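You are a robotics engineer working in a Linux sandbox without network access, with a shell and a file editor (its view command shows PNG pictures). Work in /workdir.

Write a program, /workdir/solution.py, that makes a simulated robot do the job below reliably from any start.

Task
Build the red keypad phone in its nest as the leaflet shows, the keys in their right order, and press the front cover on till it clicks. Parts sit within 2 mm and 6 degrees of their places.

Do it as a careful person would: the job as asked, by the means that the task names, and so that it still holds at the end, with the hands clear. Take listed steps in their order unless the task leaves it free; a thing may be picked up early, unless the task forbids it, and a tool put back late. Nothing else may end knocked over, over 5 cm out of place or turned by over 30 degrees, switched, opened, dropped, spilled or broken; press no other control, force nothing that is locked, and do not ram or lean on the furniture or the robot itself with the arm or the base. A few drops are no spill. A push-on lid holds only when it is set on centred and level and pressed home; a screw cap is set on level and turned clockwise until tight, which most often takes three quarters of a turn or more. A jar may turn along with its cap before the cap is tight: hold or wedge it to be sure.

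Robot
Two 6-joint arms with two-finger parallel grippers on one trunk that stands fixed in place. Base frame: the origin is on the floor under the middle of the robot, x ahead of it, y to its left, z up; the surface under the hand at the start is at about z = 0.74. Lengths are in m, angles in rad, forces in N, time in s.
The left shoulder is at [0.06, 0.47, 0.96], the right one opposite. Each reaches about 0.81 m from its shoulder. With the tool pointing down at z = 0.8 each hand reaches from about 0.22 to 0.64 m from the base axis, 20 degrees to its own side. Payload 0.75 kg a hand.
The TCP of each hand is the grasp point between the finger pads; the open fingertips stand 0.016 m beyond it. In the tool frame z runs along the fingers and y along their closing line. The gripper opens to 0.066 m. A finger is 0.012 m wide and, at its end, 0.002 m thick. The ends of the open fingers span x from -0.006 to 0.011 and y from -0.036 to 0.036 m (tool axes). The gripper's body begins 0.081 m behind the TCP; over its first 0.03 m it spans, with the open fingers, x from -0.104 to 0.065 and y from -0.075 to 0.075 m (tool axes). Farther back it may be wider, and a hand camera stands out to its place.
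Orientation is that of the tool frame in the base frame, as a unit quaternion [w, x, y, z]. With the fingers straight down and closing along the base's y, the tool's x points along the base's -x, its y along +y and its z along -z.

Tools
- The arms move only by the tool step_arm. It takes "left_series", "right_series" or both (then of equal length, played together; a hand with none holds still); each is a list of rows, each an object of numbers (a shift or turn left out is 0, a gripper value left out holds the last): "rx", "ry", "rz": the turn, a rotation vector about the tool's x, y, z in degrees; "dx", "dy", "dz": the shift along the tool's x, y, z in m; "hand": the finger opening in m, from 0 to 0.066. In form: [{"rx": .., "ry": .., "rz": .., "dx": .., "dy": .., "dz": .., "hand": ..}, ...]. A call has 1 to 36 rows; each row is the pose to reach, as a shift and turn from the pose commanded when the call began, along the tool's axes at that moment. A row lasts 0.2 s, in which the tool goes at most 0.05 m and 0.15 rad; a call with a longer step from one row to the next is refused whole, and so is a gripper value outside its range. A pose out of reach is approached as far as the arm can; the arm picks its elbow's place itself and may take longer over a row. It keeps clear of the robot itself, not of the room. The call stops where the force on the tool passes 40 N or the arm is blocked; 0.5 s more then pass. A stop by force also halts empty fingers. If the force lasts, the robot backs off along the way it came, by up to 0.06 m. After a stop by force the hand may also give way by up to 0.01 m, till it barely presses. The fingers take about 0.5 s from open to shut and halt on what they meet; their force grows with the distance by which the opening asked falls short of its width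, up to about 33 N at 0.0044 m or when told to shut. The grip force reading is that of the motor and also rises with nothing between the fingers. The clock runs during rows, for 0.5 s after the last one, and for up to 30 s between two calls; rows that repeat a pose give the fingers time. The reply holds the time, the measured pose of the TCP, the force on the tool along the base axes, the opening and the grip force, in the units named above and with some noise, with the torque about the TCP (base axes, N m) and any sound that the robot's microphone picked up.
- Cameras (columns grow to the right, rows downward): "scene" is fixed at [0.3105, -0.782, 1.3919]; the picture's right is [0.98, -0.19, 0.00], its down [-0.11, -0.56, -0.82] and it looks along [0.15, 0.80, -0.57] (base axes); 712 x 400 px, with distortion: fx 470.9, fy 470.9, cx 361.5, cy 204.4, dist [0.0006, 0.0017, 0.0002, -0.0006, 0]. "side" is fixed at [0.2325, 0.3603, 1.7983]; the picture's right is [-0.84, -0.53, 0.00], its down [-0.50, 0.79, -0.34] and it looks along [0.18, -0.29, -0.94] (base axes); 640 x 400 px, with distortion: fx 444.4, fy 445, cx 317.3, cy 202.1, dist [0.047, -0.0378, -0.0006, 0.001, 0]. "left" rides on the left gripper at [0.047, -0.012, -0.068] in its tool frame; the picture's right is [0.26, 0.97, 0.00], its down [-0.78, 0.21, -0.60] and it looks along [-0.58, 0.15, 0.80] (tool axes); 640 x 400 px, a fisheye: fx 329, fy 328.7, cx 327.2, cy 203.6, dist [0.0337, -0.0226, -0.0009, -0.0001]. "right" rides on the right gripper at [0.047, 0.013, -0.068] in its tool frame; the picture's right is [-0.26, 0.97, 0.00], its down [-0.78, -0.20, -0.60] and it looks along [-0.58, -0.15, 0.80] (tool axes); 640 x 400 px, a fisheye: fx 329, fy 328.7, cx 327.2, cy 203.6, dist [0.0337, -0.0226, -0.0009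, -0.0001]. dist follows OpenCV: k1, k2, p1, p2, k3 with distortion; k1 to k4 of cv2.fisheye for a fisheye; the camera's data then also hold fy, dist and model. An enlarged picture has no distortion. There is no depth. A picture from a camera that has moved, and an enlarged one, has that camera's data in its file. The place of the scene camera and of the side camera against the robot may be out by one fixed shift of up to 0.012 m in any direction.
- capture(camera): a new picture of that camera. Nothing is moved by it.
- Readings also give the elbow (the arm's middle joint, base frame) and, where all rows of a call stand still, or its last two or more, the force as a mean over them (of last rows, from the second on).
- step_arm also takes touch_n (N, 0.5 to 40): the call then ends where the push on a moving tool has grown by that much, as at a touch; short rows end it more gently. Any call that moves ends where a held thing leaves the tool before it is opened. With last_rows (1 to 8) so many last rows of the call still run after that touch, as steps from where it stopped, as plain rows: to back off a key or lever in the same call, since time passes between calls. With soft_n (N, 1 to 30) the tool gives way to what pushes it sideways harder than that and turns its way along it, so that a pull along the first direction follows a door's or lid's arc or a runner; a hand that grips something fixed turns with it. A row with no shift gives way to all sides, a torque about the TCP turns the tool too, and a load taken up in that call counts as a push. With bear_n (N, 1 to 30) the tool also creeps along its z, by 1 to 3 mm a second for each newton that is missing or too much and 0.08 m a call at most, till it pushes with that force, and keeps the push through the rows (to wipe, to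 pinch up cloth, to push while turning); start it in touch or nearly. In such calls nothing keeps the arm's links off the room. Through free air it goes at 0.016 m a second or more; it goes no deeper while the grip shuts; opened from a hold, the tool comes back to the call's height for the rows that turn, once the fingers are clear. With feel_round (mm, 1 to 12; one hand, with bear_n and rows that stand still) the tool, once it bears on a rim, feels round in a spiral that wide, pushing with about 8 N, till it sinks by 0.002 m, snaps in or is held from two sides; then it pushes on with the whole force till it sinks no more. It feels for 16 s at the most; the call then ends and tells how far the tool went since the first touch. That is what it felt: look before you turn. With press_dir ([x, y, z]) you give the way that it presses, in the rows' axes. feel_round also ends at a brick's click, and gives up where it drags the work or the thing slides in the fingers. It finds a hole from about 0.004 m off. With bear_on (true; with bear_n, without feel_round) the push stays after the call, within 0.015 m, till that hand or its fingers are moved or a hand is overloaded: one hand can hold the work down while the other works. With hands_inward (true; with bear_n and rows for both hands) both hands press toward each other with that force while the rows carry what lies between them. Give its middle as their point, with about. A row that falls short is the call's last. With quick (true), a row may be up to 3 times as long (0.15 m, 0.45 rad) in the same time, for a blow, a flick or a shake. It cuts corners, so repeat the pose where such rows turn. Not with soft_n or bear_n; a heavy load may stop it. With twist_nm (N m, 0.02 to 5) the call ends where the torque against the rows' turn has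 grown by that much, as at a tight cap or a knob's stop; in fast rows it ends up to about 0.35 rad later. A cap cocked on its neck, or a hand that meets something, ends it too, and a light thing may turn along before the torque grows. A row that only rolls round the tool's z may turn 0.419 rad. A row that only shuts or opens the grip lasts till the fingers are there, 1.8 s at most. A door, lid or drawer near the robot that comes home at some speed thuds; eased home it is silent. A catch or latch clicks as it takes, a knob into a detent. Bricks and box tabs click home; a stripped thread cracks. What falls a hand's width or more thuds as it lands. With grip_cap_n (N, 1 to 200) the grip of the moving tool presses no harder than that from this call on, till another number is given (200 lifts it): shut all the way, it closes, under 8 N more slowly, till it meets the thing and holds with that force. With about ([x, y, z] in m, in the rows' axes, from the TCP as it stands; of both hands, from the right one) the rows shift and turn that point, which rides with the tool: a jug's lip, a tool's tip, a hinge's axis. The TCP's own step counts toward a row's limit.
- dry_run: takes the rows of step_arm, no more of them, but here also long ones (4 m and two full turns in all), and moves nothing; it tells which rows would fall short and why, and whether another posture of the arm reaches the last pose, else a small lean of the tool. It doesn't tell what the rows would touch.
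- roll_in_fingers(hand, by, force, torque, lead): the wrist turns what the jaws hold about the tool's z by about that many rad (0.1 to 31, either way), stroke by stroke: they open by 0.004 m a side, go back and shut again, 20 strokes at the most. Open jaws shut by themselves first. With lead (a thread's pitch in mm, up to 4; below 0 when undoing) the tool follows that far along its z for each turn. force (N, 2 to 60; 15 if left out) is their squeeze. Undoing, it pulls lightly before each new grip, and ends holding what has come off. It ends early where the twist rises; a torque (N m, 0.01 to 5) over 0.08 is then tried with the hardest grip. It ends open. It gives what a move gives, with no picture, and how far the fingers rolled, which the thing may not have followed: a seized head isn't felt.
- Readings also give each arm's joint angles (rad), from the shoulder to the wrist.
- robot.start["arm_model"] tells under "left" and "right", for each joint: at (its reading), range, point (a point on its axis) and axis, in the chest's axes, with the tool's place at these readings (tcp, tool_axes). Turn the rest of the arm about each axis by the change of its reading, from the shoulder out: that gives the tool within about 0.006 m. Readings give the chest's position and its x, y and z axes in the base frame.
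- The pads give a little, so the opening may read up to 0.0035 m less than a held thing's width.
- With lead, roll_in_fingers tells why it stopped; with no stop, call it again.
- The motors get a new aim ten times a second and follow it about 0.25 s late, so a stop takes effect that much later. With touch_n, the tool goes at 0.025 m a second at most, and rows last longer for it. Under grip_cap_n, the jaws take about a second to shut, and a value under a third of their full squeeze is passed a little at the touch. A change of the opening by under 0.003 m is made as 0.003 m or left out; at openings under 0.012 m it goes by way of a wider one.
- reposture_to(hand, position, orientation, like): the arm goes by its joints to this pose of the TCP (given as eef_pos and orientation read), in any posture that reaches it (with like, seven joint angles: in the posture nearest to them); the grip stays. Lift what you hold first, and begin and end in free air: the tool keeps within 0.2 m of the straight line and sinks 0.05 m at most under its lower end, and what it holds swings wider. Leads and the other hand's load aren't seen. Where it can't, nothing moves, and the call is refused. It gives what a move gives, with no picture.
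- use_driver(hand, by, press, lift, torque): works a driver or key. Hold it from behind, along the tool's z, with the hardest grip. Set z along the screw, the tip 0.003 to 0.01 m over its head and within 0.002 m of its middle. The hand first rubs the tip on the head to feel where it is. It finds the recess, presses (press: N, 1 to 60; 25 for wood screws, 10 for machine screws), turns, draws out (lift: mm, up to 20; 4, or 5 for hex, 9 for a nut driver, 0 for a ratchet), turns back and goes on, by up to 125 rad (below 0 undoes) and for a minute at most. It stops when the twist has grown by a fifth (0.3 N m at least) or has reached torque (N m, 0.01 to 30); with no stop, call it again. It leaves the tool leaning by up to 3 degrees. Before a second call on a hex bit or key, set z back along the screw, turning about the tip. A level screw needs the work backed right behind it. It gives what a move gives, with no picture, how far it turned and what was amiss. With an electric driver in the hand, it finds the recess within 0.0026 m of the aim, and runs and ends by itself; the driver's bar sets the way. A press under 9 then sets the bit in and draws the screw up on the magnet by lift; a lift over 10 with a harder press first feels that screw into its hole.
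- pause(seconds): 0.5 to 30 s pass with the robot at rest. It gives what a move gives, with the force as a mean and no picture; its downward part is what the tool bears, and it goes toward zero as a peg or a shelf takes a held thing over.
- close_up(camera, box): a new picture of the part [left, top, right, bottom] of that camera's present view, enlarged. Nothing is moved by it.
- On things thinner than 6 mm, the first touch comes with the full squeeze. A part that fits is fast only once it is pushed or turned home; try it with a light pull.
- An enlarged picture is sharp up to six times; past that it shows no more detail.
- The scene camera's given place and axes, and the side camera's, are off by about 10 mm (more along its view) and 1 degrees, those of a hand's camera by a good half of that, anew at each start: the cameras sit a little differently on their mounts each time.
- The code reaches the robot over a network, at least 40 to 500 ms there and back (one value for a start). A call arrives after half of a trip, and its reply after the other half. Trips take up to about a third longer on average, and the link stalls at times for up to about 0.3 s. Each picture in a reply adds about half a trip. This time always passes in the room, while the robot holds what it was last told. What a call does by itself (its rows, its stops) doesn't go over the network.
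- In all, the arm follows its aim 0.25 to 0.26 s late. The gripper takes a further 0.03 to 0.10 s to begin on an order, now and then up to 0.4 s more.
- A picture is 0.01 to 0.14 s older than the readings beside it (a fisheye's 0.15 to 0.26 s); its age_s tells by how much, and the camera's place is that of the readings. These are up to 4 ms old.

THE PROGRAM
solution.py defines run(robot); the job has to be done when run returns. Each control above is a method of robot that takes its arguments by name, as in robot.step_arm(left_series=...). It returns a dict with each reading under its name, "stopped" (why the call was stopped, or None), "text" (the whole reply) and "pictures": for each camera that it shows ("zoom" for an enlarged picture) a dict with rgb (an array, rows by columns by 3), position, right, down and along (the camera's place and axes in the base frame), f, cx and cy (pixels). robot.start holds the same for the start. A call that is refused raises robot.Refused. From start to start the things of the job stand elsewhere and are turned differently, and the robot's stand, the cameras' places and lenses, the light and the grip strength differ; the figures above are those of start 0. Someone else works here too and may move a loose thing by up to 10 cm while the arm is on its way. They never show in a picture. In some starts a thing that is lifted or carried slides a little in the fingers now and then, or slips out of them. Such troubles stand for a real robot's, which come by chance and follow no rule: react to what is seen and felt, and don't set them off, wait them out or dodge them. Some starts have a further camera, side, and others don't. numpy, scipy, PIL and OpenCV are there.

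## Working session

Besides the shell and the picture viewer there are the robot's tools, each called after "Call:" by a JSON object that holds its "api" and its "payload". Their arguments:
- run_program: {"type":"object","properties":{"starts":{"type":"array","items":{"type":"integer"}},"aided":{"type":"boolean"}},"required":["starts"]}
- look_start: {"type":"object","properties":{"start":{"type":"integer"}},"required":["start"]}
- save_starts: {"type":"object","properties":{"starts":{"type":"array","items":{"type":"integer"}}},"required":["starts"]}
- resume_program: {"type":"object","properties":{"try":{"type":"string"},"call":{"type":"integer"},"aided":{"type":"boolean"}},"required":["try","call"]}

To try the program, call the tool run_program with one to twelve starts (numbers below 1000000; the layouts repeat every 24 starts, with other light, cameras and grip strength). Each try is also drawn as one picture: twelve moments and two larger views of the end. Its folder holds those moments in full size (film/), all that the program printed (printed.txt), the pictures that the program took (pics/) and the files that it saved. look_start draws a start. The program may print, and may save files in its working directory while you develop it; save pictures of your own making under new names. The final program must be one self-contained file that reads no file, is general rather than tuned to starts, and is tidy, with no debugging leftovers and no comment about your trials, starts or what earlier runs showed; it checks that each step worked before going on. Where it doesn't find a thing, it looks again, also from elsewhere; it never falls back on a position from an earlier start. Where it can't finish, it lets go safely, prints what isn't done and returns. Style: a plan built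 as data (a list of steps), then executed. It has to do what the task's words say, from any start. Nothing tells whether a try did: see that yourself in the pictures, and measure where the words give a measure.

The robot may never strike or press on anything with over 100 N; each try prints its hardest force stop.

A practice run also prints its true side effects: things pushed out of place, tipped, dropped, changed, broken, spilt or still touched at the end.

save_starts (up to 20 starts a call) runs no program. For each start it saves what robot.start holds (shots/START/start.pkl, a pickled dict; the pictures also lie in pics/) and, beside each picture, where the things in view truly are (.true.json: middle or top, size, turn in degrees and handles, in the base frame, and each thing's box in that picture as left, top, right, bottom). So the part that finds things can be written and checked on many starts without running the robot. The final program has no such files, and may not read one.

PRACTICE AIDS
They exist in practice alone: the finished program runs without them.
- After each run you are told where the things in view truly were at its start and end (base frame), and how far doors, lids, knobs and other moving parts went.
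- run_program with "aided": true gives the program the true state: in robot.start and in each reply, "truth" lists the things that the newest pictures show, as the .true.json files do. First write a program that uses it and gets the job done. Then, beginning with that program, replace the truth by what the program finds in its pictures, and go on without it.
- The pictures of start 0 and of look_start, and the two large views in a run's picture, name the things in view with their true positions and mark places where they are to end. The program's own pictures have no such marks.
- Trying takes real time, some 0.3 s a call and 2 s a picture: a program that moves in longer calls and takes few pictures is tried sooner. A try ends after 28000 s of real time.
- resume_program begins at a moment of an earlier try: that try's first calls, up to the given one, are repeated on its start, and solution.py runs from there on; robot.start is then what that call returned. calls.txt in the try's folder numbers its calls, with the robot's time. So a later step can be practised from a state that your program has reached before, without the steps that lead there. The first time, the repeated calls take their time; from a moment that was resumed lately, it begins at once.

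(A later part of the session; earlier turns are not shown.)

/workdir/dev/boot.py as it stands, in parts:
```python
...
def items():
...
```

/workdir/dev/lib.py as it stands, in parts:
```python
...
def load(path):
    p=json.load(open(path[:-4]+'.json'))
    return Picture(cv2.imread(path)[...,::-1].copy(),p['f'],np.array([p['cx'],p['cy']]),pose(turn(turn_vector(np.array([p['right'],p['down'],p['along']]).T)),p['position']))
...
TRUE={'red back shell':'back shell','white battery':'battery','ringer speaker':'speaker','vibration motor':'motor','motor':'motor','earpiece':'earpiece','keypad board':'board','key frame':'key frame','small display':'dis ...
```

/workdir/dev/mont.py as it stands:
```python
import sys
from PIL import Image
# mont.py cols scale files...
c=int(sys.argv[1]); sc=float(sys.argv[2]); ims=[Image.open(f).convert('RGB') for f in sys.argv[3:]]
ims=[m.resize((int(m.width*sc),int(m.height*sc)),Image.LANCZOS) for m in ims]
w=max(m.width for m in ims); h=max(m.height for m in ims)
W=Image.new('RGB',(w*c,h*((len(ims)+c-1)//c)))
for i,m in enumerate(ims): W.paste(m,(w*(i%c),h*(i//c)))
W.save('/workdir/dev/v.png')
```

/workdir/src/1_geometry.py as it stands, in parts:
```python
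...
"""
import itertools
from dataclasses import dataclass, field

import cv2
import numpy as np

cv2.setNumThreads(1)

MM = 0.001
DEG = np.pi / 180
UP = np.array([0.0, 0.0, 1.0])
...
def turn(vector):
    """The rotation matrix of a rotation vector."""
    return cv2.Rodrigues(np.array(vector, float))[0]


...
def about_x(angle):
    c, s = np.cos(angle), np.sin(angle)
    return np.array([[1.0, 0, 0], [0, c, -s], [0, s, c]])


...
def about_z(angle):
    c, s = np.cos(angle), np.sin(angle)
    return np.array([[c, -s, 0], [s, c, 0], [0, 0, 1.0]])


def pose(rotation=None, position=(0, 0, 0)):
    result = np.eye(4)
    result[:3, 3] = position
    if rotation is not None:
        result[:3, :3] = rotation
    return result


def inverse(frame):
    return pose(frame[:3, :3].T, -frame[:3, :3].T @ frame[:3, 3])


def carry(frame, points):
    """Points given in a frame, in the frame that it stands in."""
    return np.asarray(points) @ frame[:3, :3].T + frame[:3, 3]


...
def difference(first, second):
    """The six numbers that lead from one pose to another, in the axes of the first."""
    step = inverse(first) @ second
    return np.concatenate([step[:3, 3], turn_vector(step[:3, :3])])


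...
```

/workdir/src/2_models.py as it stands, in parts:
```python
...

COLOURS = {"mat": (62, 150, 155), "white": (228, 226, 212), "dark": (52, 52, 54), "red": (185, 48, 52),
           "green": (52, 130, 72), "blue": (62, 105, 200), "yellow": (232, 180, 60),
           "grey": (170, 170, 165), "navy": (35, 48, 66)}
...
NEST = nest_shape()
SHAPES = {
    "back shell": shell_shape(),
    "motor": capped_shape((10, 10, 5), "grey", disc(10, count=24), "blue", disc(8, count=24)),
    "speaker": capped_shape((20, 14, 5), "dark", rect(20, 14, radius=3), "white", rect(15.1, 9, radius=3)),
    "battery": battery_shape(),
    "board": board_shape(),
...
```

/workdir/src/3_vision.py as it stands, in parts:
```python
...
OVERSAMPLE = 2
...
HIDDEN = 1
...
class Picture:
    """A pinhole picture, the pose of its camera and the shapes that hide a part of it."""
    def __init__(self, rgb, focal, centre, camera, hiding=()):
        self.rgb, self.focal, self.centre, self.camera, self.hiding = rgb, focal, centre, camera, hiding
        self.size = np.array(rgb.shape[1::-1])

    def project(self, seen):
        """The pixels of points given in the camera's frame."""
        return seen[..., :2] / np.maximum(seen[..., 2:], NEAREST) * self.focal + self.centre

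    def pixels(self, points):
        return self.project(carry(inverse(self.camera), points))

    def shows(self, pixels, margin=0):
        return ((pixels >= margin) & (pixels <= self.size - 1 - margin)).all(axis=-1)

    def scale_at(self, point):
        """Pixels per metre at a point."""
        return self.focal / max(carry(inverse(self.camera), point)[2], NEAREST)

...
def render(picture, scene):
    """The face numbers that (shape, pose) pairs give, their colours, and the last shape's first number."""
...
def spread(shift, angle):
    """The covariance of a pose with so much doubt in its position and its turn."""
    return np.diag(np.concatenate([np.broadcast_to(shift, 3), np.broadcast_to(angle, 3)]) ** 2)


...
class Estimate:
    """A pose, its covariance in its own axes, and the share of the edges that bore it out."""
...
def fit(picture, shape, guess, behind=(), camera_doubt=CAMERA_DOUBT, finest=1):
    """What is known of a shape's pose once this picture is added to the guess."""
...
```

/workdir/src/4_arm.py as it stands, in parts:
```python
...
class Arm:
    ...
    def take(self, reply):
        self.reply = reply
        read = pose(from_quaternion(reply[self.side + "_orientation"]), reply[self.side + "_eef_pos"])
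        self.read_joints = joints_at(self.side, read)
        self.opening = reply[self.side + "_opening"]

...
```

View /workdir/dev/v.png

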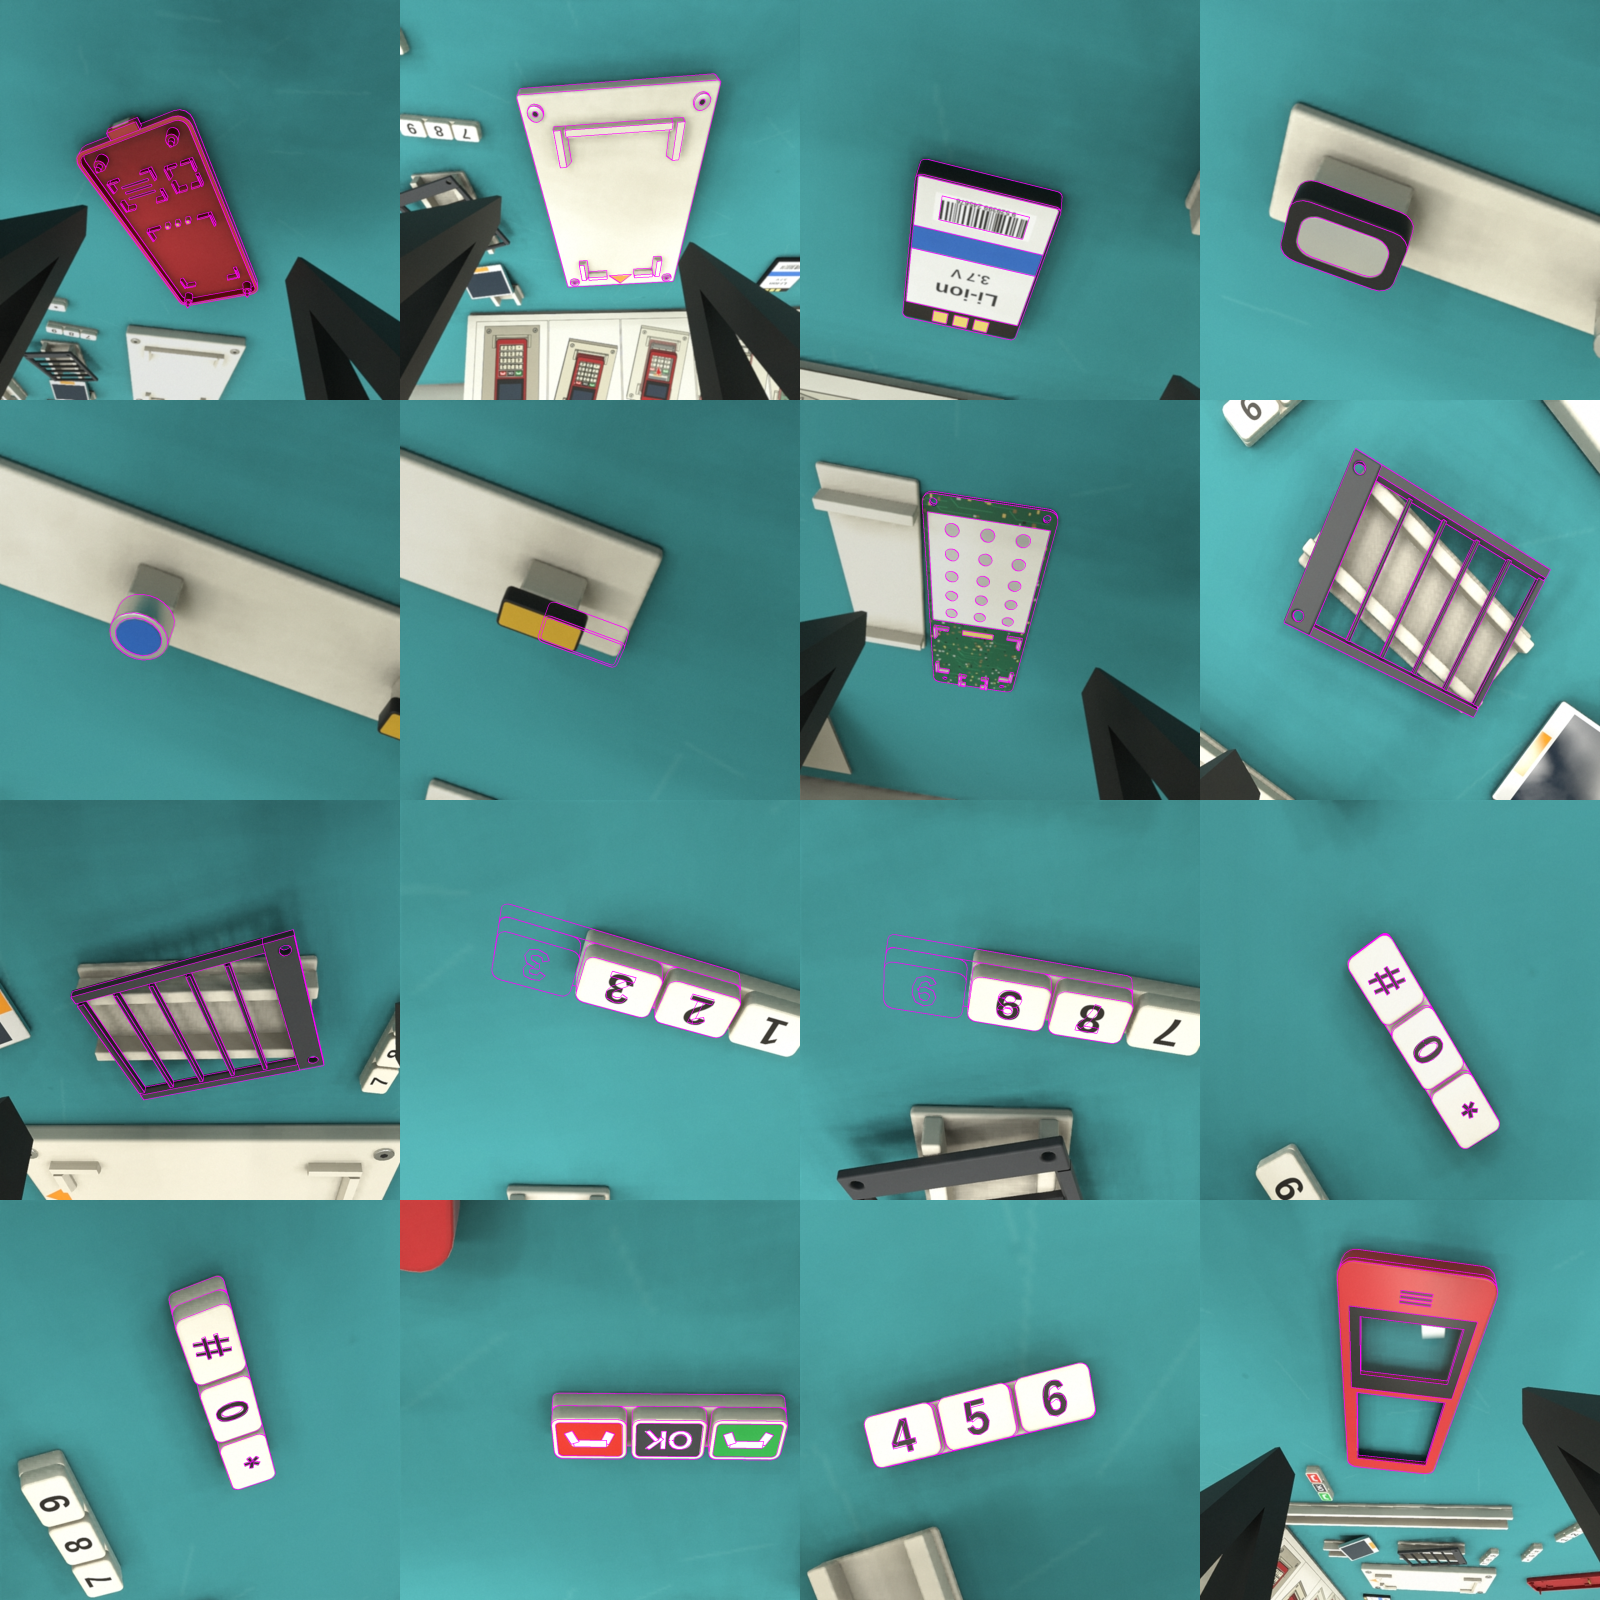

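```bash
export OMP_NUM_THREADS=1 OPENBLAS_NUM_THREADS=1; cd /workdir/dev; python3 - <<'E'
from lib import *
def matc(im):
    p=im[::4,::4].reshape(-1,3).astype(float); k=(p[:,1]>1.4*p[:,0])&(p[:,2]>1.4*p[:,0])&(np.abs(p[:,1]-p[:,2])<0.3*p[:,1])
    return np.median(p[k],0),k.mean()
M=np.array([matc(cv2.imread('/workdir/shots/%d/pics/000_%s.png'%(n,s))[...,::-1])[0] for n in range(40) for s in('left','right')])
print(M.min(0),M.mean(0),M.max(0),'r/g',np.percentile(M[:,0]/M[:,1],[0,10,50,90,100]),'b/g',np.percentile(M[:,2]/M[:,1],[0,10,50,90,100]))
b=pickle.load(open('boot.pkl','rb')); D={}
for f,(k,n,T,q) in b.items():
    if q<0.9: continue
    pic=load(f); S=NEST if n=='nest' else SHAPES[TRUE[n]]
    ids,lut,first=render(pic,[(S,pic.camera@T)]); ids=ids[::2,::2]; g=np.array(COLOURS['mat'])/matc(pic.rgb)[0]
    for i,s in enumerate(S.slabs):
      for w in(0,1):
        m=cv2.erode(np.uint8(ids==first+2*i+w),np.ones((3,3)))>0
        if m.sum()>20: D.setdefault((s.colour,TRUE.get(n,n)[:3] ,w),[]).append((pic.rgb[m]*g)[np.random.choice(m.sum(),30)])
for k in sorted(D):
    if k[2] and k[0] in('yellow','grey'): continue
    p=np.vstack(D[k]); l=p.max(1); c=(p-p.mean(1,keepdims=True))/(l[:,None]+30); a,bb=(c[:,0]-c[:,1]),((c[:,0]+c[:,1])/2-c[:,2])
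    print(*k,'max',np.percentile(l,[10,50,90]).round(),'rg',np.percentile(a,[10,50,90]),'yb',np.percentile(bb,[10,50,90]))
E
```

```text
[ 47. 106. 112.] [ 69.67 149.12 152.43] [ 90. 193. 205.] r/g [0.41 0.44 0.47 0.49 0.52] b/g [0.93 0.98 1.03 1.07 1.1 ]
blue bat 0 max [212. 221. 232.] rg [-0.25 -0.22 -0.18] yb [-0.5  -0.46 -0.38]
blue mot 0 max [202. 207. 216.] rg [-0.26 -0.24 -0.23] yb [-0.52 -0.5  -0.49]
dark bac 0 max [75. 83. 92.] rg [0.11 0.17 0.27] yb [0.07 0.1  0.14]
dark bat 0 max [56. 67. 97.] rg [-0.14 -0.06 -0.03] yb [-0.05 -0.    0.03]
dark bat 1 max [22. 27. 39.] rg [-0.22 -0.17 -0.09] yb [-0.13 -0.09 -0.05]
dark ear 0 max [50. 59. 83.] rg [-0.07 -0.03  0.02] yb [0.   0.06 0.21]
dark ear 1 max [26. 32. 40.] rg [-0.13 -0.1  -0.06] yb [-0.05 -0.03  0.  ]
dark fro 0 max [ 52.  78. 105.] rg [-0.08  0.12  0.4 ] yb [-0.01  0.08  0.22]
dark key 0 max [63. 86. 96.] rg [-0.11 -0.09 -0.07] yb [-0.07 -0.05 -0.02]
dark key 1 max [36. 52. 68.] rg [-0.14 -0.08 -0.05] yb [-0.09 -0.05  0.  ]
dark nes 0 max [53. 59. 76.] rg [-0.08 -0.06 -0.04] yb [-0.04  0.    0.02]
dark row 0 max [ 51.  65. 110.] rg [-0.07 -0.04 -0.02] yb [0.   0.03 0.06]
dark spe 0 max [50. 65. 74.] rg [-0.08 -0.06 -0.04] yb [-0.03 -0.01 -0.  ]
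dark spe 1 max [28. 32. 40.] rg [-0.15 -0.09 -0.05] yb [-0.07 -0.03  0.03]
green boa 0 max [107. 123. 137.] rg [-0.45 -0.39 -0.26] yb [-0.02 -0.    0.03]
green boa 1 max [ 44.  69. 123.] rg [-0.44 -0.4  -0.29] yb [-0.24 -0.13  0.05]
grey bat 0 max [ 77. 186. 280.] rg [-0.09 -0.07 -0.05] yb [-0.06 -0.01  0.01]
grey boa 0 max [210. 229. 241.] rg [-0.09 -0.08 -0.06] yb [-0.03 -0.01 -0.  ]
grey mot 0 max [185. 225. 303.] rg [-0.09 -0.08 -0.06] yb [-0.07  0.01  0.03]
grey nes 0 max [173. 195. 257.] rg [-0.1  -0.08 -0.06] yb [-0.05  0.    0.03]
navy dis 0 max [66. 78. 98.] rg [-0.2  -0.14 -0.1 ] yb [-0.26 -0.15 -0.07]
red bac 0 max [118. 151. 205.] rg [0.42 0.49 0.55] yb [0.2  0.24 0.27]
red bac 1 max [ 57.  92. 124.] rg [0.48 0.54 0.59] yb [0.23 0.26 0.28]
red fro 0 max [176. 188. 203.] rg [0.42 0.56 0.6 ] yb [0.21 0.27 0.29]
red fro 1 max [ 64.  89. 113.] rg [0.18 0.4  0.51] yb [0.09 0.18 0.24]
white bat 0 max [253. 274. 285.] rg [-0.1  -0.08 -0.06] yb [-0.04 -0.02 -0.  ]
white boa 0 max [129. 227. 270.] rg [-0.23 -0.09 -0.06] yb [-0.03  0.02  0.04]
white boa 1 max [ 97. 187. 234.] rg [-0.14 -0.07 -0.05] yb [0.02 0.04 0.06]
white dis 0 max [217. 244. 277.] rg [-0.11 -0.09 -0.07] yb [-0.08 -0.04  0.  ]
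white dis 1 max [107. 116. 188.] rg [-0.45 -0.28 -0.07] yb [-0.24 -0.13  0.03]
white nes 0 max [227. 247. 272.] rg [-0.1  -0.07 -0.05] yb [-0.02  0.02  0.04]
white nes 1 max [133. 184. 218.] rg [-0.09 -0.06 -0.04] yb [0.02 0.05 0.07]
white row 0 max [183. 258. 272.] rg [-0.1  -0.06 -0.04] yb [-0.06  0.02  0.05]
white row 1 max [121. 148. 184.] rg [-0.15 -0.1  -0.04] yb [-0.02  0.01  0.09]
white spe 0 max [182. 235. 274.] rg [-0.1  -0.08 -0.06] yb [-0.06 -0.    0.01]
yellow bac 0 max [262. 273. 280.] rg [-0.07 -0.04 -0.01] yb [0.27 0.3  0.34]
yellow bat 0 max [233. 248. 256.] rg [0.01 0.03 0.05] yb [0.35 0.39 0.41]
yellow boa 0 max [228. 240. 257.] rg [-0.04  0.01  0.04] yb [0.27 0.36 0.4 ]
yellow dis 0 max [212. 231. 243.] rg [0.02 0.25 0.26] yb [0.22 0.56 0.65]
yellow ear 0 max [198. 214. 221.] rg [0.07 0.11 0.13] yb [0.52 0.54 0.56]
yellow nes 0 max [ 53. 233. 262.] rg [-0.1   0.18  0.26] yb [-0.02  0.46  0.52]
```

```bash
cd /workdir; python3 - <<'E'
import json,pickle,numpy as np
log=pickle.load(open('runs/010_start0/log.pkl','rb'))
for name,kw,r,cmd in log:
    if name=='close_up': p=r['pictures']['zoom']; print(kw,{k:p[k] for k in p if k in('f','cx','cy','along','age_s')})
print(json.load(open('runs/010_start0/pics/000_left.json')))
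E
python3 dev/mont.py 6 0.4 $(ls runs/010_start0/pics/*_zoom.png | head -6)
```

```text
{'camera': 'left', 'box': [156, 19, 494, 356]} {'along': array([ 0.5819,  0.1463, -0.7999]), 'f': 506.7, 'cx': 324.9, 'cy': 356.3, 'age_s': 0.233}
{'camera': 'left', 'box': [156, 19, 494, 356]} {'along': array([ 0.5813,  0.148 , -0.8001]), 'f': 506.7, 'cx': 324.9, 'cy': 356.3, 'age_s': 0.214}
{'camera': 'left', 'box': [156, 19, 494, 356]} {'along': array([ 0.5801,  0.1451, -0.8015]), 'f': 506.7, 'cx': 324.9, 'cy': 356.3, 'age_s': 0.227}
{'camera': 'left', 'box': [262, 111, 389, 237]} {'along': array([ 0.58  ,  0.1451, -0.8016]), 'f': 1598.8, 'cx': 328.4, 'cy': 470.9, 'age_s': 0.242}
{'camera': 'left', 'box': [0, 0, 640, 400]} {'along': array([ 0.5799,  0.1452, -0.8017]), 'f': 149.2, 'cx': 319.8, 'cy': 319.8, 'age_s': 0.223}
{'camera': 'left', 'box': [156, 19, 494, 356]} {'along': array([ 0.5798,  0.1462, -0.8016]), 'f': 506.7, 'cx': 324.9, 'cy': 356.3, 'age_s': 0.237}
{'camera': 'right', 'box': [157, 20, 494, 357]} {'along': array([ 0.5637, -0.1537, -0.8116]), 'f': 509.3, 'cx': 323.8, 'cy': 354.2, 'age_s': 0.205}
{'camera': 'right', 'box': [157, 20, 494, 357]} {'along': array([ 0.5651, -0.1548, -0.8104]), 'f': 509.3, 'cx': 323.8, 'cy': 354.2, 'age_s': 0.209}
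{'camera': 'right', 'box': [157, 20, 494, 357]} {'along': array([ 0.5649, -0.151 , -0.8113]), 'f': 509.3, 'cx': 323.8, 'cy': 354.2, 'age_s': 0.189}
{'camera': 'right', 'box': [262, 111, 389, 238]} {'along': array([ 0.5649, -0.151 , -0.8113]), 'f': 1598.8, 'cx': 328.4, 'cy': 468.4, 'age_s': 0.203}
{'camera': 'right', 'box': [0, 0, 640, 400]} {'along': array([ 0.565 , -0.1509, -0.8112]), 'f': 149.2, 'cx': 319.8, 'cy': 319.8, 'age_s': 0.195}
{'camera': 'right', 'box': [157, 20, 494, 357]} {'along': array([ 0.5632, -0.152 , -0.8123]), 'f': 509.3, 'cx': 323.8, 'cy': 354.2, 'age_s': 0.188}
{'camera': 'right', 'box': [260, 80, 398, 218]} {'along': array([ 0.3311,  0.9335, -0.1382]), 'f': 1439.7, 'cx': 311.2, 'cy': 575.2, 'age_s': 0.202}
{'camera': 'right', 'box': [260, 82, 398, 219]} {'along': array([ 0.3309,  0.9334, -0.1394]), 'f': 1441.1, 'cx': 311.4, 'cy': 568.0, 'age_s': 0.198}
{'camera': 'right', 'box': [260, 82, 398, 220]} {'along': array([ 0.3306,  0.9334, -0.1401]), 'f': 1441.1, 'cx': 311.4, 'cy': 565.8, 'age_s': 0.214}
{'camera': 'right', 'box': [260, 84, 398, 221]} {'along': array([ 0.3304,  0.9333, -0.1411]), 'f': 1444.1, 'cx': 311.4, 'cy': 558.8, 'age_s': 0.197}
{'camera': 'right', 'box': [260, 85, 397, 222]} {'along': array([ 0.3306,  0.933 , -0.1419]), 'f': 1454.3, 'cx': 313.6, 'cy': 555.7, 'age_s': 0.203}
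{'camera': 'right', 'box': [260, 85, 398, 223]} {'along': array([ 0.3304,  0.9329, -0.1426]), 'f': 1444.1, 'cx': 311.4, 'cy': 552.1, 'age_s': 0.209}
{'position': [0.297, 0.2256, 1.0883], 'right': [-0.2525, 0.9676, 0.0085], 'down': [0.7819, 0.1989, 0.5909], 'along': [0.5701, 0.1558, -0.8067], 'f': 329.0, 'cx': 327.2, 'cy': 203.6, 'fy': 328.7, 'dist': [0.0337, -0.0226, -0.0009, -0.0001], 'model': 'fisheye', 'age_s': 0.217}
```

```bash
cd /workdir && sed -i 's/"mat": (62, 150, 155)/"mat": (66, 150, 153)/' src/2_models.py && cat >> src/3_vision.py <<'E'


# ---------------------------------------------------------------- searching pictures for shapes

HUES = {"mat": (-0.46, -0.245), "white": (-0.01, 0.02), "red": (0.52, 0.26), "green": (-0.42, 0.06),
        "blue": (-0.21, -0.47), "yellow": (0.12, 0.42), "dark": (-0.07, -0.06)}
MAT, WHITE, DARK = (list(HUES).index(name) for name in ("mat", "white", "dark"))
FACES = {"top": np.eye(3), "near side": about_x(-np.pi / 2), "far side": about_x(np.pi / 2), "foot": about_x(np.pi)}
CHANCE = np.random.default_rng(1)


def hue_of(rgb):
    """The number of the nearest hue, for colours as they are in neutral light."""
    rgb = np.asarray(rgb, np.float32)
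    light = rgb.max(axis=-1)
    red = (rgb[..., 0] - rgb[..., 1]) / (light + 30)
    yellow = ((rgb[..., 0] + rgb[..., 1]) / 2 - rgb[..., 2]) / (light + 30)
    hue = np.argmin([(red - a) ** 2 + (yellow - b) ** 2 for a, b in HUES.values()], axis=0)
    return np.where((hue == WHITE) | (hue == DARK), np.where(light > 112, WHITE, DARK),
                    np.where(light < 45, DARK, hue)).astype(np.uint8)


HUE_TABLE = hue_of(np.moveaxis(np.mgrid[2:256:4, 2:256:4, 2:256:4], 0, -1))


def hues_in(picture):
    """The hue of each pixel, with the light judged by the colour of the mat."""
    if picture.hues is None:
        red, green, blue = sample = picture.rgb[::4, ::4].reshape(-1, 3).T.astype(float)
        mat = (green > 1.5 * red) & (blue > 1.5 * red) & (np.abs(green - blue) < 0.2 * green) & (green > 60)
        gain = np.array(COLOURS["mat"]) / np.median(sample[:, mat], axis=1) if mat.mean() > 0.02 else np.ones(3)
        rgb = cv2.GaussianBlur(picture.rgb, (3, 3), 0.6) * gain.astype(np.float32)
        picture.hues = HUE_TABLE[tuple(np.moveaxis(np.minimum(rgb, 255).astype(np.uint8) // 4, -1, 0))]
    return picture.hues


def hidden_in(picture):
    return render(picture, [])[0][::OVERSAMPLE, ::OVERSAMPLE] == HIDDEN


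def hue_shares(hues, reduction):
    """How much of each hue there is about each pixel of a smaller picture."""
    return np.array([cv2.GaussianBlur(cv2.resize((hues == hue).astype(np.float32), None, fx=1 / reduction,
                                                 fy=1 / reduction, interpolation=cv2.INTER_AREA), (0, 0), 1.1)
                     for hue in range(len(HUES))])


@functools.cache
def probes_of(shape, face):
    """Points on a face of the shape and round it, in groups by the hue to expect, with that hue's share."""
    extent = np.abs(FACES[face] @ shape.size)
    grain = float(np.clip(shape.radius / 14, 0.55 * MM, 3 * MM))
    count = 4 * (int(extent[:2].max() / grain) + 12)
    to_face = pose(FACES[face], -FACES[face] @ shape.middle - UP * extent[2] / 2)
    view = Picture(np.zeros((count, count, 3)), 4 / grain, np.full(2, (count - 1) / 2), pose(about_x(np.pi), UP))
    canvas, colours, _ = render(view, [(shape, to_face)])
    shares = hue_shares(hue_of(colours)[canvas], 4 * OVERSAMPLE)
    x, y = (np.mgrid[:count // 4, :count // 4][::-1] - (count / 4 - 1) / 2) * grain * np.array([1, -1])[:, None, None]
    outside = np.maximum(np.abs(x) - extent[0] / 2, np.abs(y) - extent[1] / 2) / grain
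    groups = []
    for hue, share in enumerate(shares):
        chosen = (outside > 1.5) & (outside < 3) if hue == MAT else share > max(0.6 * share.max(), 0.12)
        points = np.column_stack([x[chosen], y[chosen], np.zeros(chosen.sum())])
        if len(points):
            order = [0]
            while len(order) < min(len(points), 20):
                order.append(np.linalg.norm(points[:, None] - points[order], axis=2).min(axis=1).argmax())
            groups.append((hue, points[order], share[chosen][order], share[outside < 0].sum()))
    return to_face, grain, groups


def search(picture, shape, face, height, near=None, count=3):
    """The likeliest poses of a shape that lies on a surface at about this height, with this face up."""
    to_face, grain, groups = probes_of(shape, face)
    level, eye = height - carry(to_face, shape.corners)[:, 2].min(), picture.camera[:3, 3]
    aim = picture.camera[:3, :3] @ np.append((picture.size / 2 - picture.centre) / picture.focal, 1)
    middle = near[0] if near else eye + aim * (level - eye[2]) / min(aim[2], -0.3)
    reduction = max(picture.scale_at(middle) * grain, 1.0)
    shares = hue_shares(hues_in(picture), reduction)
    shares[MAT] = 0.4 + 0.6 * shares[MAT]
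    unseen = cv2.resize(hidden_in(picture).astype(np.float32), shares.shape[:0:-1], interpolation=cv2.INTER_AREA)
    shares = np.pad(shares * (1 - unseen), ((0, 0), (1, 1), (1, 1)))
    unseen = np.pad(unseen, 1, constant_values=1)
    to_camera = inverse(picture.camera)

    def cells(seen):
        index = np.clip((picture.project(seen) + 0.5) / reduction + 1, 0, np.array(unseen.shape[::-1]) - 1)
        return index[..., 1].astype(np.int32) * unseen.shape[1] + index[..., 0].astype(np.int32)

    def scores(rotations, positions, probes):
        rotations = (to_camera[:3, :3] @ rotations).astype(np.float32).transpose(0, 2, 1)
        positions = carry(to_camera, positions).astype(np.float32)[:, None]
        total = 1.0
        for hue, points, wanted, _ in groups:
            index = cells(points[:probes].astype(np.float32) @ rotations + positions)
            met = np.minimum(shares[hue].take(index) / wanted[:probes], 1) + 0.45 * unseen.take(index)
            total = total * (0.03 + np.minimum(met, 1).mean(axis=1))
        return total ** (1 / len(groups))

    reach = near[1] if near else 1.6 * (eye[2] - level)
    grid = np.mgrid[-reach:reach:1.5 * grain, -reach:reach:1.5 * grain].reshape(2, -1).T
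    spots = np.column_stack([grid + middle[:2], np.full(len(grid), level)])
    spots = spots[picture.shows(picture.pixels(spots)) & (np.linalg.norm(grid, axis=1) <= reach)]
    window = (int(2 * shape.radius / grain) | 1,) * 2
    for hue, _, _, amount in groups[1:]:
        around = cv2.boxFilter(shares[hue] + 0.2 * unseen * min(amount / window[0] ** 2, 1), -1, window, normalize=False)
        spots = spots[around.take(cells(carry(to_camera, spots))) > 0.25 * amount]
    if not len(spots):
        return []
    turns = np.array([about_z(yaw) for yaw in np.arange(0, 360, 12) * DEG])
    table = np.array([scores(rotation[None], spots, 7) for rotation in turns])
    best = np.argsort(-table, axis=None)[:150 * count]
    rotations, positions = turns[best // len(spots)], spots[best % len(spots)]
    found = []
    while len(found) < 3 * count and len(positions):
        rotation, position = rotations[0], positions[0]
        apart = (np.linalg.norm(positions - position, axis=1) > 4 * grain) | (rotations[:, :, 0] @ rotation[:, 0] < 0.85)
        rotations, positions = rotations[apart], positions[apart]
        found.append(polish(scores, rotation, position, grain, eye))
    found.sort(key=lambda candidate: -candidate[0])
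    doubt = spread(np.array([grain, grain, 6 * MM]), np.array([15, 15, 7]) * DEG)
    doubt = np.kron(np.eye(2), FACES[face].T) @ doubt @ np.kron(np.eye(2), FACES[face])
    return [Estimate(place @ to_face, doubt, score) for score, place in found[:count]]


def polish(scores, rotation, position, grain, eye):
    """Improve a rough pose by trying others about it, tilted ones too."""
    change = np.zeros(6)
    steps = np.array([grain, grain, 0.02, 14 * DEG, 14 * DEG, 6 * DEG])
    for _ in range(4):
        tries = change + CHANCE.normal(size=(160, 6)) * steps
        tries[:, 2] = np.clip(tries[:, 2], -0.03, 0.1)
        rotations = Rotation.from_rotvec(tries[:, 3:]).as_matrix() @ rotation
        positions = position + tries[:, :3] * (1, 1, 0) + (eye - position) * tries[:, 2:3]
        results = scores(rotations, positions, None) * (1 - 0.15 * (tries[:, 3:5] ** 2).sum(axis=1))
        order = np.argsort(-results)
        change, steps = tries[order[:12]].mean(axis=0), 0.5 * steps + 0.4 * tries[order[:12]].std(axis=0)
    return float(results[order[0]]), pose(turn(change[3:]) @ rotation, position + change[:3] * (1, 1, 0)
                                          + (eye - position) * change[2])
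E
python3 - <<'E'
s=open('/workdir/src/3_vision.py').read()
s=s.replace("        self.size = np.array(rgb.shape[1::-1])\n","        self.size = np.array(rgb.shape[1::-1])\n        self.hues = None\n")
open('/workdir/src/3_vision.py','w').write(s)
s=open('/workdir/src/1_geometry.py').read()
s=s.replace("import itertools\n","import functools\nimport itertools\n").replace("import numpy as np\n","import numpy as np\nfrom scipy.spatial.transform import Rotation\n")
open('/workdir/src/1_geometry.py','w').write(s)
E
export OMP_NUM_THREADS=1 OPENBLAS_NUM_THREADS=1; cd dev; python3 - <<'E'
from lib import *
b=pickle.load(open('boot.pkl','rb')); ims=[]; L=[]
for f,(k,n,T,q) in list(b.items())[:40]:
    pic=load(f); S=NEST if n=='nest' else SHAPES[TRUE[n]]; t=time.time()
    c=search(pic,S,'top',(pic.camera@T)[2,3]); t1=time.time()-t
    es=[fit(pic,S,g) for g in c]; e=max(es,key=lambda e:e.score)
    d=difference(pic.camera@T,e.pose)
    print(f[-12:-9],n[:10],'t%.2f'%t1,*['%.2f/%.2f'%(a.score,b.score) for a,b in zip(c,es)],(d[:3]*1e3).round(1),np.round(np.linalg.norm(d[3:])/DEG))
E
```

```text
007 red back s t0.10 0.75/0.15 0.74/0.14 0.72/0.04 [-33.2 -36.2  -5.5] 91.0
012 red back s t0.15 0.77/0.04 0.76/0.05 0.74/0.00 [-23.6   1.9  -2. ] 35.0
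017 red back s t0.14 0.78/0.05 0.77/0.24 0.76/0.24 [-0.7 44.8 -0.8] 1.0
022 nest t0.12 1.01/0.89 0.91/0.89 0.91/0.89 [-0.  0. -0.] 0.0
028 nest t0.18 0.78/0.79 0.72/0.18 0.71/0.65 [-0.  -0.   0.2] 0.0
033 nest t0.20 0.89/0.71 0.84/0.71 0.81/0.13 [-0.1  0.1  0. ] 0.0
038 white batt t0.08 0.99/0.95 0.98/0.95 0.96/0.95 [ 0.   0.  -0.1] 0.0
044 white batt t0.11 0.79/0.95 0.78/0.94 0.75/0.93 [-0.   0.  -0.1] 0.0
049 white batt t0.09 0.93/0.91 0.92/0.91 0.87/0.92 [-0.   0.  -0.1] 0.0
054 ringer spe t0.08 0.79/0.95 0.79/0.96 0.79/0.94 [ 0.1 -0.5 -0.4] 180.0
059 ringer spe t0.09 0.88/0.70 0.87/0.70 0.87/0.70 [-0.   0.3 -0.6] 180.0
064 ringer spe t0.08 0.91/0.79 0.90/0.80 0.89/0.80 [ 0.2  0.1 -0.5] 1.0
069 motor t0.10 0.77/0.74 0.77/0.77 0.77/0.77 [ 0.3  0.  -0.1] 123.0
074 motor t0.08 0.91/0.55 0.91/0.54 0.91/0.55 [ 0.1  0.5 -0.5] 67.0
079 motor t0.08 0.79/0.41 0.78/0.40 0.78/0.42 [ 7.8 -4.  -0.7] 137.0
084 earpiece t0.10 0.69/0.90 0.67/0.97 0.66/0.96 [ 0.1 -0.2 -0.3] 180.0
089 earpiece t0.08 0.78/0.97 0.78/0.92 0.76/0.84 [ 7.5 -3.1  3. ] 9.0
094 earpiece t0.08 0.70/0.88 0.68/0.62 0.66/0.92 [-0.1  0.1  0. ] 0.0
099 keypad boa t0.11 0.88/0.69 0.86/0.69 0.85/0.68 [ 0.2 -0.  -2. ] 0.0
105 keypad boa t0.14 0.87/0.82 0.85/0.81 0.82/0.82 [ 0.1  0.8 -0.7] 0.0
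110 keypad boa t0.12 0.88/0.78 0.87/0.78 0.86/0.78 [ 1.4  0.2 -1.2] 0.0
116 key frame t0.06 1.02/0.73 1.01/0.73 0.90/0.73 [-0.  -0.  -0.2] 0.0
120 key frame t0.07 1.00/0.78 1.00/0.78 0.92/0.16 [ 0.   0.1 -0.1] 0.0
125 key frame t0.07 1.00/0.72 0.95/0.73 0.89/0.21 [-0.1  0.1 -0.2] 0.0
145 key row on t0.07 0.92/0.65 0.91/0.79 0.81/0.65 [ 0.1 -0.1  0.2] 1.0
149 key row on t0.08 0.86/0.63 0.85/0.67 0.82/0.07 [-12.7  -3.8   5.5] 3.0
154 key row on t0.08 0.89/0.63 0.86/0.68 0.80/0.18 [-0.1 -0.  -0.1] 0.0
158 key row se t0.08 0.91/0.75 0.88/0.63 0.76/0.46 [ 0.1 -0.1  0.3] 1.0
163 key row se t0.09 0.83/0.66 0.81/0.61 0.77/0.13 [-13.1  -4.2   5.9] 3.0
167 key row se t0.09 0.87/0.76 0.83/0.73 0.80/0.16 [-0.1 -0.  -0.1] 0.0
172 star key r t0.08 0.91/0.82 0.88/0.68 0.77/0.42 [ 0.2 -0.   0.4] 1.0
176 star key r t0.08 0.82/0.63 0.81/0.64 0.80/0.55 [-13.5  -4.2   5.8] 3.0
181 star key r t0.08 0.88/0.73 0.82/0.67 0.80/0.45 [0. 0. 0.] 0.0
185 call key r t0.08 1.00/0.83 0.99/0.83 0.99/0.81 [-0.2  0.1  0.2] 1.0
190 call key r t0.08 0.93/0.74 0.93/0.73 0.92/0.72 [ 0.5 -4.6  5.9] 5.0
194 call key r t0.08 0.97/0.71 0.95/0.73 0.95/0.72 [-0.1  0.   0.8] 0.0
199 key row fo t0.08 0.93/0.64 0.92/0.77 0.73/0.47 [0.1 0.  0.1] 1.0
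203 red front  t0.12 0.99/0.58 0.94/0.59 0.94/0.59 [-0.  0. -0.] 0.0
207 red front  t0.12 0.93/0.71 0.73/0.34 0.72/0.16 [ 0.  0. -0.] 0.0
212 red front  t0.16 0.97/0.66 0.92/0.65 0.88/0.66 [-0.   0.1 -0. ] 0.0
```

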